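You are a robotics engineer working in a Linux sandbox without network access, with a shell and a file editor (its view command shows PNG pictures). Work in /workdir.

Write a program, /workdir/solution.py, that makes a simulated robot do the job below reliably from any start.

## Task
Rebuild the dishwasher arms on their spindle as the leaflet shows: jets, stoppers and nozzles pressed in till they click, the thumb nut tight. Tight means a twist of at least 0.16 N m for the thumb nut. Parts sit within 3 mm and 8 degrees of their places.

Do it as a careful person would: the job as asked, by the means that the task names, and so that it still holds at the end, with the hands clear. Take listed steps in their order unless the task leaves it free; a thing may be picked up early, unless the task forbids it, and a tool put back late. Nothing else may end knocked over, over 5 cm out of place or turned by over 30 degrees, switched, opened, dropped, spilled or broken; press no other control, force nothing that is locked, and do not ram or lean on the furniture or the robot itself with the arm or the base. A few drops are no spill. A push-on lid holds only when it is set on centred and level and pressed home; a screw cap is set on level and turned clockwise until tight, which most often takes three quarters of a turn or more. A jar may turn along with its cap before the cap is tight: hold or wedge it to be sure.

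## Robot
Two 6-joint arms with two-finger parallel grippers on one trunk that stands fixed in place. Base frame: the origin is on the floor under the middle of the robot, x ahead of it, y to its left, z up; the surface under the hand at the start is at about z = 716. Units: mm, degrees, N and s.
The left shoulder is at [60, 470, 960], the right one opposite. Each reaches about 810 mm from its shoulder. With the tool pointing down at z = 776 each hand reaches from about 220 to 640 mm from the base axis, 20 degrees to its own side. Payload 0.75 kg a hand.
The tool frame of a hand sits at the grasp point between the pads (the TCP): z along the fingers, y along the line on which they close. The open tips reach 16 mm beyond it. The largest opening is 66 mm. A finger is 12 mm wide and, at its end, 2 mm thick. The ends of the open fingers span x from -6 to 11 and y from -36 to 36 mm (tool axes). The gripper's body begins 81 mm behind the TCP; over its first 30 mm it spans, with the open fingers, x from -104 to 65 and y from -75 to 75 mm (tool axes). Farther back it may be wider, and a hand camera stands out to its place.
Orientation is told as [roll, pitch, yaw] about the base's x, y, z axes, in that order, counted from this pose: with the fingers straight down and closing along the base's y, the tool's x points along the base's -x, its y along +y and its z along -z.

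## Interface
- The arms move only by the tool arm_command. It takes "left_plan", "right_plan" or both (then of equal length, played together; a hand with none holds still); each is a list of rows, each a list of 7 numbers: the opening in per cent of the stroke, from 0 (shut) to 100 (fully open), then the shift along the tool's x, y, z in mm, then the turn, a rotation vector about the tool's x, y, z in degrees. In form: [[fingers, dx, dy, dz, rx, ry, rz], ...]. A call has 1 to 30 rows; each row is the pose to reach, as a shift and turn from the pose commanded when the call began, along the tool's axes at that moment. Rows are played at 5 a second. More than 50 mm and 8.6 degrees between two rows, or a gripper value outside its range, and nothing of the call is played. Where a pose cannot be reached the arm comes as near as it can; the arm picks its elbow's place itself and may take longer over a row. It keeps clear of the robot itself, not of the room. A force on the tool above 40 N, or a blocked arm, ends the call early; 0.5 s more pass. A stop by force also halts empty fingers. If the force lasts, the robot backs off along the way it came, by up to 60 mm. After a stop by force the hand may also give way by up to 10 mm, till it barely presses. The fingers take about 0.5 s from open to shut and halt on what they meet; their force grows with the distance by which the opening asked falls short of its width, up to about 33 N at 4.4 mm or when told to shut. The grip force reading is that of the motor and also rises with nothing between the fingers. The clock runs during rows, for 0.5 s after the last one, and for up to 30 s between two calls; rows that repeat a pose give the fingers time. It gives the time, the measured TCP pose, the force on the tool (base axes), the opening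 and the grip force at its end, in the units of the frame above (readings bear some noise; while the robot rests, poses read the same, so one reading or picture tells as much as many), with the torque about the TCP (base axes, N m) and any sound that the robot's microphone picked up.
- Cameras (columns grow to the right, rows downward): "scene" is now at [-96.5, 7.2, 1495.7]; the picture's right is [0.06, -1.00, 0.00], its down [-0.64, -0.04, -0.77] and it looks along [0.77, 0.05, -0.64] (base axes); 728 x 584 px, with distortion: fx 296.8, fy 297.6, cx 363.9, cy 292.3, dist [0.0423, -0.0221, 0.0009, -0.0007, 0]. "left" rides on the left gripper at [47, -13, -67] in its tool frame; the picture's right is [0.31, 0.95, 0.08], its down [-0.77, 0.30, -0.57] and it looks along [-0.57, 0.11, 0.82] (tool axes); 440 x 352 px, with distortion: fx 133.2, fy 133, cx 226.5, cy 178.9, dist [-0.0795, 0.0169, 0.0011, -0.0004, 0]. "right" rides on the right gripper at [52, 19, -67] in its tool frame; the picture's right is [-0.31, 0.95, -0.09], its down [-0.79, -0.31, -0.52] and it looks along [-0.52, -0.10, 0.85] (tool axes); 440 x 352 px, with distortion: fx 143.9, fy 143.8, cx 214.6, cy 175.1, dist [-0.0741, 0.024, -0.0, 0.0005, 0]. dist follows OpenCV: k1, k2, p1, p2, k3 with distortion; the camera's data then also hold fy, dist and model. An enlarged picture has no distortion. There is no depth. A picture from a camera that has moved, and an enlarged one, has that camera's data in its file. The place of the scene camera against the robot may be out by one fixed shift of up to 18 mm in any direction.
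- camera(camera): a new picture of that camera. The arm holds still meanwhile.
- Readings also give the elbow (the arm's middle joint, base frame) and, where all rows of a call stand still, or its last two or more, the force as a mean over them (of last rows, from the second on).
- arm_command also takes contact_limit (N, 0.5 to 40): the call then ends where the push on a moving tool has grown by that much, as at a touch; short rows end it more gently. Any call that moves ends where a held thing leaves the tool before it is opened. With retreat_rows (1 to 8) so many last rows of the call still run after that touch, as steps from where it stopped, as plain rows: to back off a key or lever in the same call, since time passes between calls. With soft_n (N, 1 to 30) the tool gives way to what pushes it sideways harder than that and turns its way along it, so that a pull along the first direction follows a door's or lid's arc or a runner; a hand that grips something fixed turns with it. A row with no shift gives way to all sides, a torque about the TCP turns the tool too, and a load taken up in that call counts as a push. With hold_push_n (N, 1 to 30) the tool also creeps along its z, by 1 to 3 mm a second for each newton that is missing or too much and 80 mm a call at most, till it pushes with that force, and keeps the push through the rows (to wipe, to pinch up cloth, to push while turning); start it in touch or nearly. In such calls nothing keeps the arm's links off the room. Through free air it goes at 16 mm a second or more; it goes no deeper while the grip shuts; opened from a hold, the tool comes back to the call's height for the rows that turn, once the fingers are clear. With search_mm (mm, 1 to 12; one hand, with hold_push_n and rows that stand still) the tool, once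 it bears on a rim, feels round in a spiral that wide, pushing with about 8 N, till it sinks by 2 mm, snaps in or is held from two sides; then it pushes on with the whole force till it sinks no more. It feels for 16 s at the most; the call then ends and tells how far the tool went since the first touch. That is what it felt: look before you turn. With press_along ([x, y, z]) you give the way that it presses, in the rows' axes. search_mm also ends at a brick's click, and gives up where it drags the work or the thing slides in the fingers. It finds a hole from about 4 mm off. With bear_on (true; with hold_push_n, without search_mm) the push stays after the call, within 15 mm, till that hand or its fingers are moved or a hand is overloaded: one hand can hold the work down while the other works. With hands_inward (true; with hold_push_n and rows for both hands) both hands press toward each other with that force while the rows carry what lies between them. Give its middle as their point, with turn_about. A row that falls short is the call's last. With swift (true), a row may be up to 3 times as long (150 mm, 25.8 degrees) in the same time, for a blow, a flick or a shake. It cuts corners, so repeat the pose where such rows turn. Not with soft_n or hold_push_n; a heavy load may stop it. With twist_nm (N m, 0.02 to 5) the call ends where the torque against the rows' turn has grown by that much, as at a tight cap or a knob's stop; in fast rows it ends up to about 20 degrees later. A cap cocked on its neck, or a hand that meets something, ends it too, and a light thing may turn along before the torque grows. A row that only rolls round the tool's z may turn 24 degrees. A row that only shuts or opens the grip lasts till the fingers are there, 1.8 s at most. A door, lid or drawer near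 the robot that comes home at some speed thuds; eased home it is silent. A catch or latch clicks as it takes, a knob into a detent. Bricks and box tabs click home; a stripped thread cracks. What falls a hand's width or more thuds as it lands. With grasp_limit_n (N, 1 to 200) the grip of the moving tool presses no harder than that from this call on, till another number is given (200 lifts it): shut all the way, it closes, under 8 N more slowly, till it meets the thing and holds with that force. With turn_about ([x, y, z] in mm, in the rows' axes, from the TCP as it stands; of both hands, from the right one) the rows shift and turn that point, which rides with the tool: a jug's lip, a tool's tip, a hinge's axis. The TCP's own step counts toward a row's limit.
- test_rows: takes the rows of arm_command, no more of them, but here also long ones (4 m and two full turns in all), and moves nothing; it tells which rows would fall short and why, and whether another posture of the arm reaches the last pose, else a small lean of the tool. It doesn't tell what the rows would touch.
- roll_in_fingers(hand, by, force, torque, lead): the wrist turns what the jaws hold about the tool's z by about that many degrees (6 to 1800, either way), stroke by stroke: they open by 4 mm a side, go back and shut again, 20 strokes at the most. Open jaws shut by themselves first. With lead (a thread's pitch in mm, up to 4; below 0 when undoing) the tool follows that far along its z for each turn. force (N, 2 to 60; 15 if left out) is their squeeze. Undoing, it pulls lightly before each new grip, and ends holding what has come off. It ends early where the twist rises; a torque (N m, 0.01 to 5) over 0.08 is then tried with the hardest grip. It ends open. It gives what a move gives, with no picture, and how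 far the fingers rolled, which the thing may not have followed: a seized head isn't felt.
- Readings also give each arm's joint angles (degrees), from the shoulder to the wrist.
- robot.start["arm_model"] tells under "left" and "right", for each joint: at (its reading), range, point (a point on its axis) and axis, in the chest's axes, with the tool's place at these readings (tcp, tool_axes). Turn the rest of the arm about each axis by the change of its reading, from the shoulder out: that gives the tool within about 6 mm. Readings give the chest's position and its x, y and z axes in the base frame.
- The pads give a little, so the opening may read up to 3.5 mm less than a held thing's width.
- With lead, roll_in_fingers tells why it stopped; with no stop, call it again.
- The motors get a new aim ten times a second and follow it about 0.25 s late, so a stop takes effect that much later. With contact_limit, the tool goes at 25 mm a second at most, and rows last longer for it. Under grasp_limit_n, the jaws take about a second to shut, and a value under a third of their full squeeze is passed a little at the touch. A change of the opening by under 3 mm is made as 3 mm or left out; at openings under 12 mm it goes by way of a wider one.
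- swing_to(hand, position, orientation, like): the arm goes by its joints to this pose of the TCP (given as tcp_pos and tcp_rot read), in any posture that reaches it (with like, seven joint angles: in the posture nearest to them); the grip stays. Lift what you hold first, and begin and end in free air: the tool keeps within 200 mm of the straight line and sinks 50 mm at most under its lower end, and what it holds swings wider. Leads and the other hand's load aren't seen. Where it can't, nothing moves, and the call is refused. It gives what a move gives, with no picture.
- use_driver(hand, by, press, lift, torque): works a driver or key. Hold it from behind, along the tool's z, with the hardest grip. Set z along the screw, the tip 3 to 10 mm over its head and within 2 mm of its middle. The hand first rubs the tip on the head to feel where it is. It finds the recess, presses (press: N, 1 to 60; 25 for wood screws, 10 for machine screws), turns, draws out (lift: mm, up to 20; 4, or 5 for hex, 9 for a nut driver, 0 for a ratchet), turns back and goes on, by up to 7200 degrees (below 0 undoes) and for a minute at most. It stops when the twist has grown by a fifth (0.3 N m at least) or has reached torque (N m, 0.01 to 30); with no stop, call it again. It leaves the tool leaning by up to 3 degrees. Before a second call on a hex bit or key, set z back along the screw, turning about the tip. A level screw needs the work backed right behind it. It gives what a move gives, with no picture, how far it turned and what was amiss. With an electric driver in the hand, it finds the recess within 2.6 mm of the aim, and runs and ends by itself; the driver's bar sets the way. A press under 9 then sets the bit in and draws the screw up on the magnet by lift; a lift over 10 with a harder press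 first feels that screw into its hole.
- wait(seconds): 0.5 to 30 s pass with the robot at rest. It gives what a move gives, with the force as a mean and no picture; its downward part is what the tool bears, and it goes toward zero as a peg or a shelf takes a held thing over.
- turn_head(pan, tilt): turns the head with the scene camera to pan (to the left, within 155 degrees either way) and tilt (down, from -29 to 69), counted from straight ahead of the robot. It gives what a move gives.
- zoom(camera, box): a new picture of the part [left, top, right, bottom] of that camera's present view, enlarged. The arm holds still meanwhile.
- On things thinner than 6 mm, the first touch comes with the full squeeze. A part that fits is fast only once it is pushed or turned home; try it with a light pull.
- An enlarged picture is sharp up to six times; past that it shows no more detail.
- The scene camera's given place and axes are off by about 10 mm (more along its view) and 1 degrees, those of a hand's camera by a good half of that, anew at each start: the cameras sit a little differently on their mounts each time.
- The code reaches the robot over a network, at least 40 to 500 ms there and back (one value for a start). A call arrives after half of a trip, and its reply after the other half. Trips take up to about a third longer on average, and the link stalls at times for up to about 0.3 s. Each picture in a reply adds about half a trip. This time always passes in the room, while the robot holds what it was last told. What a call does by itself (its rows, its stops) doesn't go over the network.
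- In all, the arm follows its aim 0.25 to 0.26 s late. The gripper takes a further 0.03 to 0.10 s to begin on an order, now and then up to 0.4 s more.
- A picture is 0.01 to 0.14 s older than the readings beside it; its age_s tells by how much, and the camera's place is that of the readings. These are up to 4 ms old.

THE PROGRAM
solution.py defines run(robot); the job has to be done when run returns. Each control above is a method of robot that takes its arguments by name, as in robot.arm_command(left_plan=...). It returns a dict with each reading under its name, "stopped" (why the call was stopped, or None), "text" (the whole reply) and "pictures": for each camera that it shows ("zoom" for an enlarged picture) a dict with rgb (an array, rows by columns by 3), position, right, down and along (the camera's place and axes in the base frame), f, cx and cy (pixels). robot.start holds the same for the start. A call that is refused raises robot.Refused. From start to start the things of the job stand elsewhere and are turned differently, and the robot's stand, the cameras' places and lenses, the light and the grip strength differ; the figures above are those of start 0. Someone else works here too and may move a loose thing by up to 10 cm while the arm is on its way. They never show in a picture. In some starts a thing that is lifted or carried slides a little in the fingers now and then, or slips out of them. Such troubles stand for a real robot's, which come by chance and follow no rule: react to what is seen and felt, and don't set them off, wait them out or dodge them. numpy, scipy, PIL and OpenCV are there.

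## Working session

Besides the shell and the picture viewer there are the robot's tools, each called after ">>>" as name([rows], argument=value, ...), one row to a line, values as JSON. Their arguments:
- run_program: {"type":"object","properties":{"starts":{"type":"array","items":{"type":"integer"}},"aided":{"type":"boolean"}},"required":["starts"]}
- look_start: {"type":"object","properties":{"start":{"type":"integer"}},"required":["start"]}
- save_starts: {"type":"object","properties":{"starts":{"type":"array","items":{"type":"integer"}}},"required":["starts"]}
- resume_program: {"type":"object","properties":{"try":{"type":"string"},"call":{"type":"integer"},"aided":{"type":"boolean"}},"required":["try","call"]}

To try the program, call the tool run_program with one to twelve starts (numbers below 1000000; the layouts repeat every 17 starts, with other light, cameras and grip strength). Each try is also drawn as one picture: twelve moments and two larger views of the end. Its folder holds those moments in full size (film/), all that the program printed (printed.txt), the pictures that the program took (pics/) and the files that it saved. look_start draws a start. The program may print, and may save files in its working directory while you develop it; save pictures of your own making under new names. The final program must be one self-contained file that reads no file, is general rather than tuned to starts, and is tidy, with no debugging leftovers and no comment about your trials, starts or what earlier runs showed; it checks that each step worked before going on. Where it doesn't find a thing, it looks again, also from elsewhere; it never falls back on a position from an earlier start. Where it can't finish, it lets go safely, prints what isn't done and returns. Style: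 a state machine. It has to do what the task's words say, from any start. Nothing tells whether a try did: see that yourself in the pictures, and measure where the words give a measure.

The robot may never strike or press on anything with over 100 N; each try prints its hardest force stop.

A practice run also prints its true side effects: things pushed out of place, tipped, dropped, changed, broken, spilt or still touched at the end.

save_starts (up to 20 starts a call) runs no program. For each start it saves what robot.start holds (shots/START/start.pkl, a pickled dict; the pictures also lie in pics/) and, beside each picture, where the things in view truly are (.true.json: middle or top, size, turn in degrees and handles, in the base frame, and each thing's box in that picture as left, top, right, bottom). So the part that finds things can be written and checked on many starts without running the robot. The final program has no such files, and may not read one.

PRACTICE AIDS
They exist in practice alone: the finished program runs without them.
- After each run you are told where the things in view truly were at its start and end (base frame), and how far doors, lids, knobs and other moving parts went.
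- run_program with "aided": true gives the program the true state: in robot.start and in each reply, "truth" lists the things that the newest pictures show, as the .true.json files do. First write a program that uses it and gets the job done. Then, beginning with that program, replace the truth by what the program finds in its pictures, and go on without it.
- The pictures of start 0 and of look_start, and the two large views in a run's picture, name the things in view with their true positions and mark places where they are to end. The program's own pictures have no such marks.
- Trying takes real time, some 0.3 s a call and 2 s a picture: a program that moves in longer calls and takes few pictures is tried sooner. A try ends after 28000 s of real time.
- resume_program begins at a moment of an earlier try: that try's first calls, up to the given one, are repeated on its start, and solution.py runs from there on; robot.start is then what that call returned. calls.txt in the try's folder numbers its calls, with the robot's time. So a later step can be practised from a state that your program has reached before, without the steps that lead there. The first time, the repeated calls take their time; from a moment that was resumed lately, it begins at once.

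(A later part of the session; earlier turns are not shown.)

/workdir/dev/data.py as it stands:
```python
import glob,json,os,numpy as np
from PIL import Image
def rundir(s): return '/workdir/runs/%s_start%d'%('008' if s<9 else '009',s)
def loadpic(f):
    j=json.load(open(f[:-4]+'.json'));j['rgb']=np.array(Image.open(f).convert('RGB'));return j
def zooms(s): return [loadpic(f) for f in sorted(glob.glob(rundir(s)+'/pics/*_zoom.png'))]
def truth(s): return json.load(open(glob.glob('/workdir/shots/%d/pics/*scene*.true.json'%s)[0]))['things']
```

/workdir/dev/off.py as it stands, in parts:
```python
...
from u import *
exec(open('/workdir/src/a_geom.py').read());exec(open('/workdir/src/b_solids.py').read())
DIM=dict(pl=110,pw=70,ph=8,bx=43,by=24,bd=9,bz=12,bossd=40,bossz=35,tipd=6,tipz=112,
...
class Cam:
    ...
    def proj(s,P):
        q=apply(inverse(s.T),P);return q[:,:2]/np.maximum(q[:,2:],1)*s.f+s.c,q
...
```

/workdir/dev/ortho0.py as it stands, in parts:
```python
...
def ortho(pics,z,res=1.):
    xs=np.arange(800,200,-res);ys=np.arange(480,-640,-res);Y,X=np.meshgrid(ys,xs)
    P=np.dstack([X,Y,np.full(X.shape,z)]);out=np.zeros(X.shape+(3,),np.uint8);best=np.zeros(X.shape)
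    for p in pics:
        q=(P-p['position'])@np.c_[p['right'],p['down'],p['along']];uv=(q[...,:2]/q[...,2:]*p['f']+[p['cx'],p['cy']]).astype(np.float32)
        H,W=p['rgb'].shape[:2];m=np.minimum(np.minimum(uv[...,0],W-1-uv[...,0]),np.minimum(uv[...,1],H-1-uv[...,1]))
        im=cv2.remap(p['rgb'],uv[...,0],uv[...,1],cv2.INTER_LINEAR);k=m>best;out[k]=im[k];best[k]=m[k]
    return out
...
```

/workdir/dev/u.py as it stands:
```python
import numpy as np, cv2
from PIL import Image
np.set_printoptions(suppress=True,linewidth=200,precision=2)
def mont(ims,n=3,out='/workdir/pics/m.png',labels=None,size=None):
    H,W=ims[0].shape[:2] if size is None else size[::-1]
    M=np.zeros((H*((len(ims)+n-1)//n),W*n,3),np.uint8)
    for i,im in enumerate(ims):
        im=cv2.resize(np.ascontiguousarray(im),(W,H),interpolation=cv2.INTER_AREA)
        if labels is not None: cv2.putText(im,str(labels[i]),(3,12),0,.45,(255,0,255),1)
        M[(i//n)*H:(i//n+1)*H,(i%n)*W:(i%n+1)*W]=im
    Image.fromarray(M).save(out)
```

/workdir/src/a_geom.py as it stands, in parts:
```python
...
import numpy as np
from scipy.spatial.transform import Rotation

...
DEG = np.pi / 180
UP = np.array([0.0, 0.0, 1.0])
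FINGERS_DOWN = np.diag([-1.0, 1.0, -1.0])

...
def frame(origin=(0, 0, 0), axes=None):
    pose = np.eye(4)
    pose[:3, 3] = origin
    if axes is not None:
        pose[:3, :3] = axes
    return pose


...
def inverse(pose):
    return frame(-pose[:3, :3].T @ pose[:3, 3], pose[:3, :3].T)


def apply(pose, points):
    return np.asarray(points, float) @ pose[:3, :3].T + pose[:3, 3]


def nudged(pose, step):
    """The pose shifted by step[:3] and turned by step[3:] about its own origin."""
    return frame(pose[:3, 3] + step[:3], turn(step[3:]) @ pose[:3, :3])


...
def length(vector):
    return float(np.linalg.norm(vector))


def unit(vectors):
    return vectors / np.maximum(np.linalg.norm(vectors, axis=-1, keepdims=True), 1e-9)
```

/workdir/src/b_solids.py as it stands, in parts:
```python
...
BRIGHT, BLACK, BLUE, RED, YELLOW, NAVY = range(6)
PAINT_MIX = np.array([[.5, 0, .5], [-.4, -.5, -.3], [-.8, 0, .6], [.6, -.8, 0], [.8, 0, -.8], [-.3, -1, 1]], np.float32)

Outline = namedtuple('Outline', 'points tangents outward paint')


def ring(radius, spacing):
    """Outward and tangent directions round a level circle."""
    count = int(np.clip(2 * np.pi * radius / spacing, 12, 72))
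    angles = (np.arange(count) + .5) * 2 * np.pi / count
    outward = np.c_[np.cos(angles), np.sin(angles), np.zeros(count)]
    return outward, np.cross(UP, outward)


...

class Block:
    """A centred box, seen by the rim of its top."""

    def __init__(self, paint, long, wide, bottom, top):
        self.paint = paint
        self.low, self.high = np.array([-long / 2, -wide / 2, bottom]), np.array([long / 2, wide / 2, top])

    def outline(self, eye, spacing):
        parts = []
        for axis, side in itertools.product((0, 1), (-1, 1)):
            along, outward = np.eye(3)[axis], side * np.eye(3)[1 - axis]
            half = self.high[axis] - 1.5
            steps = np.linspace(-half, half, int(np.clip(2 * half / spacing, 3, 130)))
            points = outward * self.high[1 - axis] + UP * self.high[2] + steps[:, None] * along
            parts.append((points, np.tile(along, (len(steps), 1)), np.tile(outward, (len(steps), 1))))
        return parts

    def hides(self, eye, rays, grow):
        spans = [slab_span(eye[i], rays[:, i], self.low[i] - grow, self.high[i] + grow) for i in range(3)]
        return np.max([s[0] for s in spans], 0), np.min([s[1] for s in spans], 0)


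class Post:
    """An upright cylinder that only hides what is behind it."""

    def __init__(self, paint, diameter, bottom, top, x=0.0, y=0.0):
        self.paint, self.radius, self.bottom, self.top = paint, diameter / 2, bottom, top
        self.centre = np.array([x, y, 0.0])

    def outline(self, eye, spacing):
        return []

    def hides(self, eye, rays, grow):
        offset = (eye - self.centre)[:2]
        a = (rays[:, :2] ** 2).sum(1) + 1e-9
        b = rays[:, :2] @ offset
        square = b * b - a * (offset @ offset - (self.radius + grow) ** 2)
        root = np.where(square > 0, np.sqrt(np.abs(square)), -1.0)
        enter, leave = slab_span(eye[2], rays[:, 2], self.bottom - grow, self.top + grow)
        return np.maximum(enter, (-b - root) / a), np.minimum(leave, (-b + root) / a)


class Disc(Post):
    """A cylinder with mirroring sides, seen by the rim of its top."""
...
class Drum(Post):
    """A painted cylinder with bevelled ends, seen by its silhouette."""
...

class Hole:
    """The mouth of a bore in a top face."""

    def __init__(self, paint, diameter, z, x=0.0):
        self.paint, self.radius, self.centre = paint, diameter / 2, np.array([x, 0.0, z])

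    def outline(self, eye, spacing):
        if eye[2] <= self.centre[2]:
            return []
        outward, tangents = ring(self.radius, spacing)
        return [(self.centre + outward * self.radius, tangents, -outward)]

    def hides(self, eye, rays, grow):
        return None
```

View /workdir/pics/m.png

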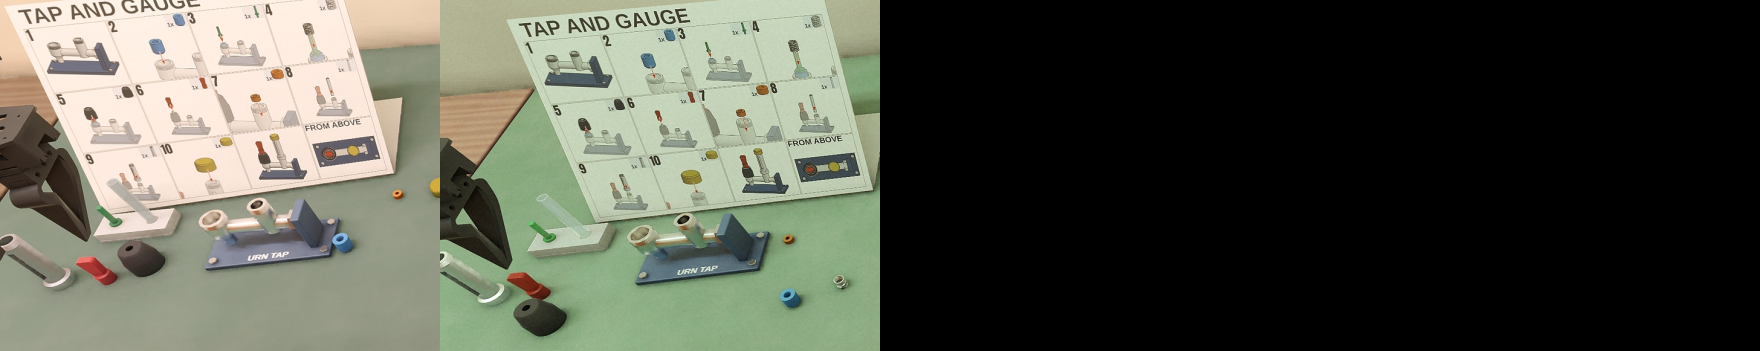

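```bash
cd /workdir/dev; cat > t1.py <<'E'
from off import *
from data import *
objs,cams,d=pickle.load(open('/tmp/off2.pkl','rb'))
ims=[];lab=[]
for kind,T in objs:
    if not kind.startswith('nut'):continue
    L=[]
    for c in cams:
        uv,q=c.proj(T[:3,3][None]+[0,0,8]);r=24*c.f/q[0,2];u,v=uv[0];H,W=c.rgb.shape[:2]
        if q[0,2]>0 and r<u<W-r and r<v<H-r and not c.mask[int(v),int(u)]:L.append((-r,len(L),cv2.resize(c.rgb[int(v-r):int(v+r),int(u-r):int(u+r)],(300,300),interpolation=cv2.INTER_CUBIC)))
    L.sort();ims+=[x[2] for x in L[:5]];lab+=[kind+' %d'%-x[0] for x in L[:5]]
mont(ims,5,labels=lab)
E
python3 t1.py; ls ../runs/00[3457]_start0/pics | head -80
```

```text
../runs/003_start0/pics:
000_left.json
000_left.png
000_right.json
000_right.png
000_scene.json
000_scene.png
003_scene.json
003_scene.png
004_zoom.json
004_zoom.png
005_zoom.json
005_zoom.png
006_zoom.json
006_zoom.png
007_zoom.json
007_zoom.png
008_zoom.json
008_zoom.png
009_zoom.json
009_zoom.png
010_zoom.json
010_zoom.png
011_zoom.json
011_zoom.png
012_zoom.json
012_zoom.png

../runs/004_start0/pics:
000_left.json
000_left.png
000_right.json
000_right.png
000_scene.json
000_scene.png
078_right.json
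078_right.png
079_zoom.json
079_zoom.png
080_zoom.json
080_zoom.png
083_right.json
083_right.png
084_zoom.json
084_zoom.png
085_zoom.json
085_zoom.png
087_right.json
087_right.png
088_zoom.json
088_zoom.png
092_right.json
092_right.png
093_zoom.json
093_zoom.png
094_zoom.json
094_zoom.png
095_zoom.json
095_zoom.png

../runs/005_start0/pics:
000_left.json
000_left.png
000_right.json
000_right.png
000_scene.json
000_scene.png

../runs/007_start0/pics:
000_left.json
000_left.png
000_right.json
000_right.png
000_scene.json
000_scene.png
```

View /workdir/pics/m.png

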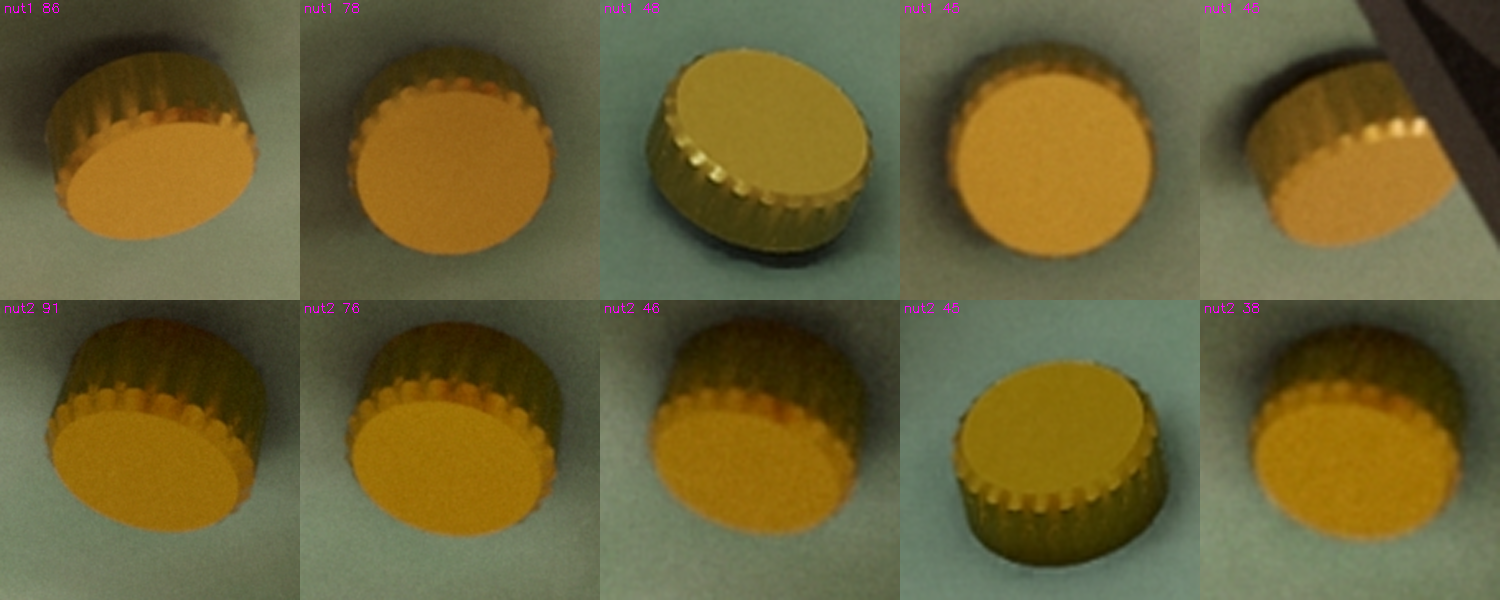

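```bash
cd /workdir/src; python3 - <<'E'
s=open('a_geom.py').read()
s=s.replace("from scipy.spatial.transform import Rotation","from scipy.spatial import ConvexHull\nfrom scipy.spatial.transform import Rotation")
s=s.replace("UP = np.array([0.0, 0.0, 1.0])\n","AHEAD, LEFT, UP = np.eye(3)\n")
open('a_geom.py','w').write(s)
s=open('b_solids.py').read()
s=s.replace("Outline = namedtuple('Outline', 'points tangents outward paint')\n\n","")
s=s.replace("""np.array([long / 2, wide / 2, top])
""","""np.array([long / 2, wide / 2, top])
        self.corners = np.array(list(itertools.product(*zip(self.low, self.high))))
""")
s=s.replace("""        self.centre = np.array([x, y, 0.0])

    def outline(self, eye, spacing):
        return []
""","""        self.centre = np.array([x, y, 0.0])
        self.corners = np.vstack([self.centre + ring(self.radius, 5)[0] * self.radius + UP * z for z in (bottom, top)])
""")
s=s.replace("class Block:","""class Solid:
    \"\"\"A convex piece of a thing, in the thing's frame.\"\"\"
    paint, bevels, corners = BLACK, (0.0, 0.0), None

    def outline(self, eye, spacing):
        \"\"\"The edges to look for from the eye: runs of points, tangents and outward directions.\"\"\"
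        return []

    def hides(self, eye, rays, grow):
        \"\"\"Where rays from the eye enter and leave the solid, grown by so much.\"\"\"
        return np.ones(len(rays)), np.zeros(len(rays))


class Block(Solid):""").replace("class Post:","class Post(Solid):").replace("class Hole:","class Hole(Solid):")
s=s.replace("""
    def hides(self, eye, rays, grow):
        return None
""","")
s+='''
class Hull(Solid):
    """The hull of rectangles, each given as its z, its span in x and its span in y."""

    def __init__(self, sections, side=1):
        self.side = side
        self.corners = np.array([(x, side * y, z) for z, xs, ys in sections for x in xs for y in ys], float)
        self.planes = ConvexHull(self.corners).equations

    def hides(self, eye, rays, grow):
        speed = rays @ self.planes[:, :3].T + 1e-9
        cross = (grow - self.planes @ np.r_[eye, 1]) / speed
        return np.where(speed < 0, cross, -np.inf).max(1), np.where(speed > 0, cross, np.inf).min(1)


class Blade(Hull):
    """The tapered end of a finger, seen by three of its edges."""

    def outline(self, eye, spacing):
        edges = [((7.46, 1.87, 16), (.202, .44, -1), (1, 1, 0), 2, 30)]
        if self.side * eye[1] < -6:
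            edges += [((-2.46, -.07, 16), (-.354, .098, -1), (-1, 0, 0), 2, 40),
                      ((2.5, -.07, 16), (.5, 0, 0), (0, 0, 1), -7, 7)]
        mirror = np.array([1, self.side, 1])
        parts = []
        for origin, along, outward, first, last in edges:
            points = origin + np.arange(first, last + .1, 2)[:, None] * along
            parts.append(tuple(np.broadcast_to(v, points.shape) * mirror for v in (points, along, outward)))
        return parts


'''
open('b_solids.py','w').write(s)
E
cat > c_kit.py <<'E'
# ---------------------------------------------------------------- the kit and the gripper (mm)

class Kind:
    """A sort of thing. Its origin is the middle of its foot; it is gripped between the heights grip, where it is width across."""

    def __init__(self, name, solids, width=0.0, grip=(0, 0)):
        self.name, self.solids, self.width, self.grip = name, solids, width, grip
        self.paint = solids[0].paint
        self.bodies = [solid for solid in solids if solid.corners is not None]
        self.corners = np.vstack([solid.corners for solid in self.bodies])
        self.height = self.corners[:, 2].max()


STEM = 10


def plug(name, paint, head, stem):
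    return Kind(name, [Drum(paint, head, STEM, 22, (0, 1.5)), Drum(paint, stem, 0, STEM, (1, 0))], head, (STEM, 22))


def mirrored(*places):
    return [side * place for place in places for side in (-1, 1)]


JET_HOLES, STOPPER_HOLES, NOZZLE_HOLES = mirrored(55, 95, 135), mirrored(174), mirrored(75, 140)
TRAY_SEATS = [(x, y, 16 - STEM) for x in (-45, 0, 45) for y in mirrored(22)]

SPINDLE = Kind('spindle', [Block(NAVY, 109.2, 69.5, 0, 7.6), Disc(BRIGHT, 39.2, 7.6, 35), Post(BRIGHT, 13, 35, 105),
                           Disc(BRIGHT, 5.8, 35, 112.6)]
               + [Disc(BRIGHT, 8.9, 7.6, 12.4, x, y) for x in mirrored(43) for y in mirrored(24)])
WASH_ARM = Kind('wash arm', [Block(BRIGHT, 379.7, 33.7, 0, 20), Disc(BRIGHT, 47.1, 0, 25.8), Hole(BRIGHT, 13.5, 25.8)]
                + [Hole(BRIGHT, 11.85, 20, x) for x in JET_HOLES] + [Hole(BRIGHT, 17.5, 20, x) for x in STOPPER_HOLES],
                48, (0, 26))
RINSE_ARM = Kind('rinse arm', [Block(BRIGHT, 309.7, 19.7, 0, 16), Disc(BRIGHT, 35.4, 0, 19.9), Hole(BRIGHT, 13.4, 19.9)]
                 + [Hole(BRIGHT, 9.15, 16, x) for x in NOZZLE_HOLES], 36, (0, 20))
TRAY = Kind('tray', [Block(BRIGHT, 126, 80, 0, 16)])
JET, STOPPER, NOZZLE = plug('jet', BLUE, 18, 10), plug('stopper', BLACK, 23, 16), plug('nozzle', RED, 15, 8)
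WASHER = Kind('thrust washer', [Drum(YELLOW, 34, 0, 6, (.6, .6)), Hole(YELLOW, 13.3, 6)], 34, (0, 6))
BUSH = Kind('spacer bush', [Drum(BLACK, 24, 0, 16, (.5, .5))], 24, (0, 16))
NUT = Kind('thumb nut', [Drum(YELLOW, 31, 0, 15.5, (1, 1))], 31, (0, 15.5))

BLADE = [(16.5, (-3, 8), (-.3, 2.3)), (-30, (-19, 17), (4, 22.5)), (-56, (-28, 15), (6.5, 30))]
KNUCKLE = [(-27, (0, 17), (4, 20)), (-35, (0, 22), (4.5, 21)), (-45, (0, 23), (5.5, 24)), (-58, (-20, 20), (7, 30))]
FINGERS = {side: Kind('finger', [Blade(BLADE, side), Hull(KNUCKLE, side)]) for side in (-1, 1)}


E
cat > d_belief.py <<'E'
# ---------------------------------------------------------------- what is believed

MM_AND_DEGREES = np.array([1, 1, 1, DEG, DEG, DEG])


def spread(level=0.0, height=0.0, tilt=0.0, yaw=0.0):
    """Standard deviations of a pose, in mm and degrees."""
    return np.array([level, level, height, tilt, tilt, yaw], float)


class Belief:
    """Mean and covariance of all that is uncertain: the robot's errors and the places of things."""

    def __init__(self):
        self.mean, self.cov = np.zeros(0), np.zeros((0, 0))

    def add(self, deviations):
        span = slice(len(self.mean), len(self.mean) + len(deviations))
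        self.mean, self.cov = np.pad(self.mean, (0, len(deviations))), np.pad(self.cov, (0, len(deviations)))
        self.loosen(span, deviations)
        return span

    def loosen(self, span, deviations, keep=1.0):
        self.mean[span] *= keep
        self.cov[span] *= keep
        self.cov[:, span] *= keep
        self.cov[span, span] += np.diag(np.square(deviations))

    def root(self):
        """A matrix that turns unit noise into noise with this covariance."""
        values, vectors = np.linalg.eigh(self.cov)
        return vectors[:, values > 1e-9] * np.sqrt(values[values > 1e-9])


def twists(origins, axes):
    """Columns of speed at the bench's origin and of turn, for a degree about each axis."""
    return np.c_[np.cross(origins, axes), axes].T * DEG


class Link:
    """A frame that rides on a parent (None is the bench top), at an uncertain offset."""

    def __init__(self, belief, parent=None, local=frame(), deviations=spread()):
        self.belief, self.parent, self.local = belief, parent, local
        self.span = belief.add(deviations)

    def put(self, parent, local, deviations):
        self.parent, self.local = parent, local
        self.belief.loosen(self.span, deviations, keep=0)

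    def loosen(self, deviations):
        self.belief.loosen(self.span, deviations)

    def step(self):
        return self.belief.mean[self.span] * MM_AND_DEGREES

    def offset(self):
        return nudged(self.local, self.step())

    def pose(self):
        return self.parent.pose() @ self.offset() if self.parent else self.offset()

    def motion(self):
        """The frame's twist for a unit change in each entry of the belief."""
        if self.parent:
            motion, axes = self.parent.motion(), self.parent.pose()[:3, :3]
        else:
            motion, axes = np.zeros((6, len(self.belief.mean))), np.eye(3)
        motion[:, self.span] = np.c_[np.r_[axes, np.zeros((3, 3))], twists(self.pose()[:3, 3], axes.T)]
        return motion


class Thing(Link):
    def __init__(self, belief, kind, parent=None):
        super().__init__(belief, parent)
        self.kind, self.found = kind, False


E
cat > e_view.py <<'E'
# ---------------------------------------------------------------- fitting outlines to pictures

MATCH = .55         # the share of an outline that must lie on edges
FEWEST_POINTS = 10  # with less of an outline in sight, a picture tells nothing of the thing

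Outline = namedtuple('Outline', 'pixels normals paints owners flow')


def camera_pose(picture):
    axes = np.c_[picture['right'], picture['down'], picture['along']]
    return frame(picture['position'], Rotation.from_matrix(axes).as_matrix())


def slopes(rgb, blur):
    """For each pixel and paint, the direction in which the paint fades: of unit length on a clear edge."""
    smooth = cv2.GaussianBlur(rgb.astype(np.float32), (0, 0), blur)
    across, down = (cv2.Sobel(smooth, -1, 1 - axis, axis, scale=-1 / 8) @ PAINT_MIX.T for axis in (0, 1))
    size = np.sqrt(across ** 2 + down ** 2 + 6)
    return across / size, down / size


class View:
    """An undistorted picture, with the link of the camera that took it and the things that may show in it."""

    def __init__(self, picture, camera, things):
        self.rgb, self.camera, self.things, self.belief = picture['rgb'], camera, things, camera.belief
        self.focal, self.centre = picture['f'], np.array([picture['cx'], picture['cy']])
        self.size = np.array(self.rgb.shape[1::-1])
        self.light = cv2.GaussianBlur((self.rgb.astype(np.float32) / 255) ** 2.2, (0, 0), .8)
        self.slopes = slopes(self.rgb, 2)

    def project(self, points):
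        """Pixels of points, and how far inside the picture they are."""
        seen = apply(inverse(self.camera.pose()), points)
        pixels = seen[..., :2] / np.maximum(seen[..., 2:], 1e-3) * self.focal + self.centre
        return pixels, np.minimum(pixels, self.size - 1 - pixels).min(-1)

    def in_sight(self, points, owners, things):
        eye = self.camera.pose()[:3, 3]
        clear = np.ones(len(points), bool)
        for index, thing in enumerate(things + [other for other in self.things if other.found and other not in things]):
            back = inverse(thing.pose())
            start = apply(back, eye)
            rays = apply(back, points) - start
            for solid in thing.kind.bodies:
                enter, leave = solid.hides(start, rays, .7)
                behind = (enter < leave) & (leave > 0) & (enter < 1)
                if isinstance(solid, Hull):
                    clear &= ~behind | (owners == index)
                elif behind.any():
                    core_enter, core_leave = solid.hides(start, rays, -.3 - max(solid.bevels))
                    clear &= ~(behind & ((leave < 1) | (core_enter < np.minimum(core_leave, 1))))
        return clear

    def outline(self, things):
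        """Where the belief puts the things' edges, and how they move in the picture as the belief changes."""
        camera = self.camera.pose()
        rows = [np.zeros((0, 11))]
        for index, thing in enumerate(things):
            pose = thing.pose()
            eye = apply(inverse(pose), camera[:3, 3])
            for solid in thing.kind.solids:
                for points, tangents, outward in solid.outline(eye, min(4 * length(eye) / self.focal, 3)):
                    rows.append(np.c_[apply(pose, points), tangents @ pose[:3, :3].T, outward @ pose[:3, :3].T,
                                      np.tile((solid.paint, index), (len(points), 1))])
        rows = np.vstack(rows)
        rows = rows[(self.project(rows[:, :3])[1] > 3) & ((rows[:, :3] - camera[:3, 3]) @ camera[:3, 2] < 1.3 * self.focal)]
        rows = rows[self.in_sight(rows[:, :3], rows[:, 10], things)]
        points = rows[:, :3]
        seen = apply(inverse(camera), points)
        gain = (camera[:3, :2].T - (seen[:, :2] / seen[:, 2:])[..., None] * camera[:3, 2]) * self.focal / seen[:, 2:, None]
        normals = unit(np.einsum('nij,nj->ni', gain, rows[:, 3:6]))[:, ::-1] * (1, -1)
        normals *= np.sign(np.einsum('ni,nij,nj->n', normals, gain, rows[:, 6:9]))[:, None]
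        paints, owners = rows[:, 9:].T.astype(int)
        levers = np.concatenate([gain, np.cross(points[:, None], gain)], 2)
        flow = np.zeros((len(points), 2, len(self.belief.mean)))
        own_motion = self.camera.motion()
        for index in np.unique(owners):
            flow[owners == index] = levers[owners == index] @ (things[index].motion() - own_motion)
        return Outline(self.project(points)[0], normals, paints, owners, flow)

    def rough_match(self, outline, root):
        """The likeliest draw from the belief that lays the outline near edges."""
        pixels, normals, paints, _, flow = (values[::len(outline.pixels) // 300 + 1] for values in outline)
        shifts, sizes, modes = np.linalg.svd(flow.reshape(2 * len(pixels), -1) @ root, full_matrices=False)
        wide = sizes * np.abs(shifts).max(0) > 1.5
        if not wide.any():
            return np.zeros(root.shape[1])
        dice = np.random.default_rng(0)
        best = np.zeros((1, wide.sum()))
        for scatter in (1.3, .5, .2, .07):
            draws = np.resize(best, (1200, wide.sum()))
            draws[len(best):] += scatter * dice.standard_normal(draws[len(best):].shape)
            moved = pixels + ((draws * sizes[wide]) @ shifts[:, wide].T).reshape(len(draws), -1, 2)
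            x, y = np.clip(moved + .5, 0, self.size - 1).astype(int).T
            fit = sum(slope[y, x, paints[:, None]] * normal[:, None] for slope, normal in zip(self.slopes, normals.T))
            best = draws[np.argsort(.5 * (draws ** 2).sum(1) - (np.maximum(fit, 0) ** 3).sum(0))[:12]]
        return best[0] @ modes[wide]

    def nearest_edges(self, outline, reach):
        """How far outward of each point an edge of its paint lies, in pixels, and how clear it is, from 0 to 1."""
        steps = np.arange(-reach - 1, reach + 1.01, .5)
        places = (outline.pixels[:, None] + steps[:, None] * outline.normals[:, None]).astype(np.float32)
        light = cv2.remap(self.light, places, None, cv2.INTER_CUBIC, borderMode=cv2.BORDER_REPLICATE)
        paint = np.einsum('nsc,nc->ns', light, PAINT_MIX[outline.paints])
        fall = (paint[:, :-2] - paint[:, 2:]) * 116 / (np.abs(light).mean((1, 2))[:, None] + .003) ** .55
        before, here, after = fall[:, :-2], fall[:, 1:-1], fall[:, 2:]
        peaks = np.where((here >= before) & (here > after) & (here > 3), here, 0)
        best = np.arange(len(peaks)), (peaks * np.exp(-(steps[2:-2] / reach) ** 2)).argmax(1)
        fine = .25 * (before[best] - after[best]) / np.minimum(before[best] - 2 * here[best] + after[best], -1e-6)
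        return steps[2:-2][best[1]] + np.clip(fine, -.5, .5), np.minimum(peaks[best] / 8, 1)

    def match(self, things):
        """Fits the things' outlines. Gives each one's score and the belief that follows from those that match."""
        prior, root = self.belief.mean, self.belief.root()
        outline = self.outline(things)
        if len(outline.pixels) < FEWEST_POINTS:
            return {}, prior, self.belief.cov
        draw = self.rough_match(outline, root)
        for reach in (6, 3, 2):
            self.belief.mean = prior + root @ draw
            outline = self.outline(things)
            self.belief.mean = prior
            if len(outline.pixels) < FEWEST_POINTS:
                return {}, prior, self.belief.cov
            offsets, clearness = self.nearest_edges(outline, reach)
            gain = np.einsum('ni,nij->nj', outline.normals, outline.flow) @ root
            wanted = offsets + gain @ draw
            counts = np.bincount(outline.owners, minlength=len(things))
            trust = clearness * 4 / (1 + counts[outline.owners] / 80)
            for scale in np.geomspace(reach / 2, .5, 4):
                weights = trust / (1 + ((wanted - gain @ draw) / scale) ** 2)
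                draw = np.linalg.solve(gain.T * weights @ gain + np.eye(len(draw)), gain.T * weights @ wanted)
        hits = np.bincount(outline.owners, clearness * (np.abs(wanted - gain @ draw) < 1.2), len(things))
        shares = hits / np.maximum(counts, FEWEST_POINTS)
        weights *= shares[outline.owners] >= MATCH
        doubt = np.linalg.inv(gain.T * weights @ gain + np.eye(len(draw)))
        scores = {thing: share for thing, share, count in zip(things, shares, counts) if count >= FEWEST_POINTS}
        return scores, prior + root @ doubt @ (gain.T * weights @ wanted), root @ doubt @ root.T

    def absorb(self, things):
        """Updates the belief from the things that match; gives the score of each thing in sight."""
        scores = {}
        while things:
            latest, self.belief.mean, self.belief.cov = self.match(things)
            scores.update(latest)
            things = [thing for thing, score in latest.items() if score < MATCH]
            if len(things) == len(latest):
                break
        return scores


E
cd ../dev; cat > t2.py <<'E'
from data import *;from u import *;from ortho0 import ortho
ims=[]
for s in range(17):
    o=ortho(zooms(s)[:3],735,2.);ok=o.sum(2)>0
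    L=np.log((o/255.)**2.2+.004)
    y,x=np.mgrid[-1:1:o.shape[0]*1j,-1:1:o.shape[1]*1j];B=np.dstack([x**i*y**j for i in range(5) for j in range(5-i)])
    t=np.median(L[ok],0)+0*L
    for th in(.5,.35,.25,.2,.2):
        m=ok&(abs(L-t).max(2)<th);b=B[m][::7];t=np.median(L[m],0);t=t+B@np.linalg.solve(b.T@b+np.eye(15)*3,b.T@(L[m][::7]-t))
    br=L.sum(2);w=np.median(L[br>np.percentile(br[ok],95)],0)
    print(s,np.median(t[ok],0)-w)
    r=L-t;d=np.maximum(abs(r.mean(2))/.4,np.ptp(r,axis=2)/.25)
    ims.append(np.where((d>1)[...,None],(np.exp(L-w).clip(0,1)**(1/2.2)*255),np.dstack([0*d,d*255,0*d])).astype(np.uint8))
mont(ims[:15],3,labels=range(17))
E
python3 t2.py
```

```text
0 [-1.11 -0.74 -1.13]
1 [-1.31 -0.87 -1.19]
2 [-1.16 -0.87 -1.1 ]
3 [-1.37 -0.92 -1.16]
4 [-1.2  -0.73 -0.96]
5 [-1.25 -0.96 -1.21]
6 [-1.06 -0.66 -0.85]
7 [-1.31 -1.03 -1.25]
8 [-1.37 -0.91 -1.25]
9 [-1.03 -0.64 -0.75]
10 [-0.77 -0.39 -0.75]
11 [-1.29 -0.81 -1.03]
12 [-0.89 -0.56 -0.91]
13 [-1.31 -0.85 -1.29]
14 [-1.03 -0.69 -0.99]
15 [-1.05 -0.68 -0.99]
16 [-1.49 -1.12 -1.44]
```

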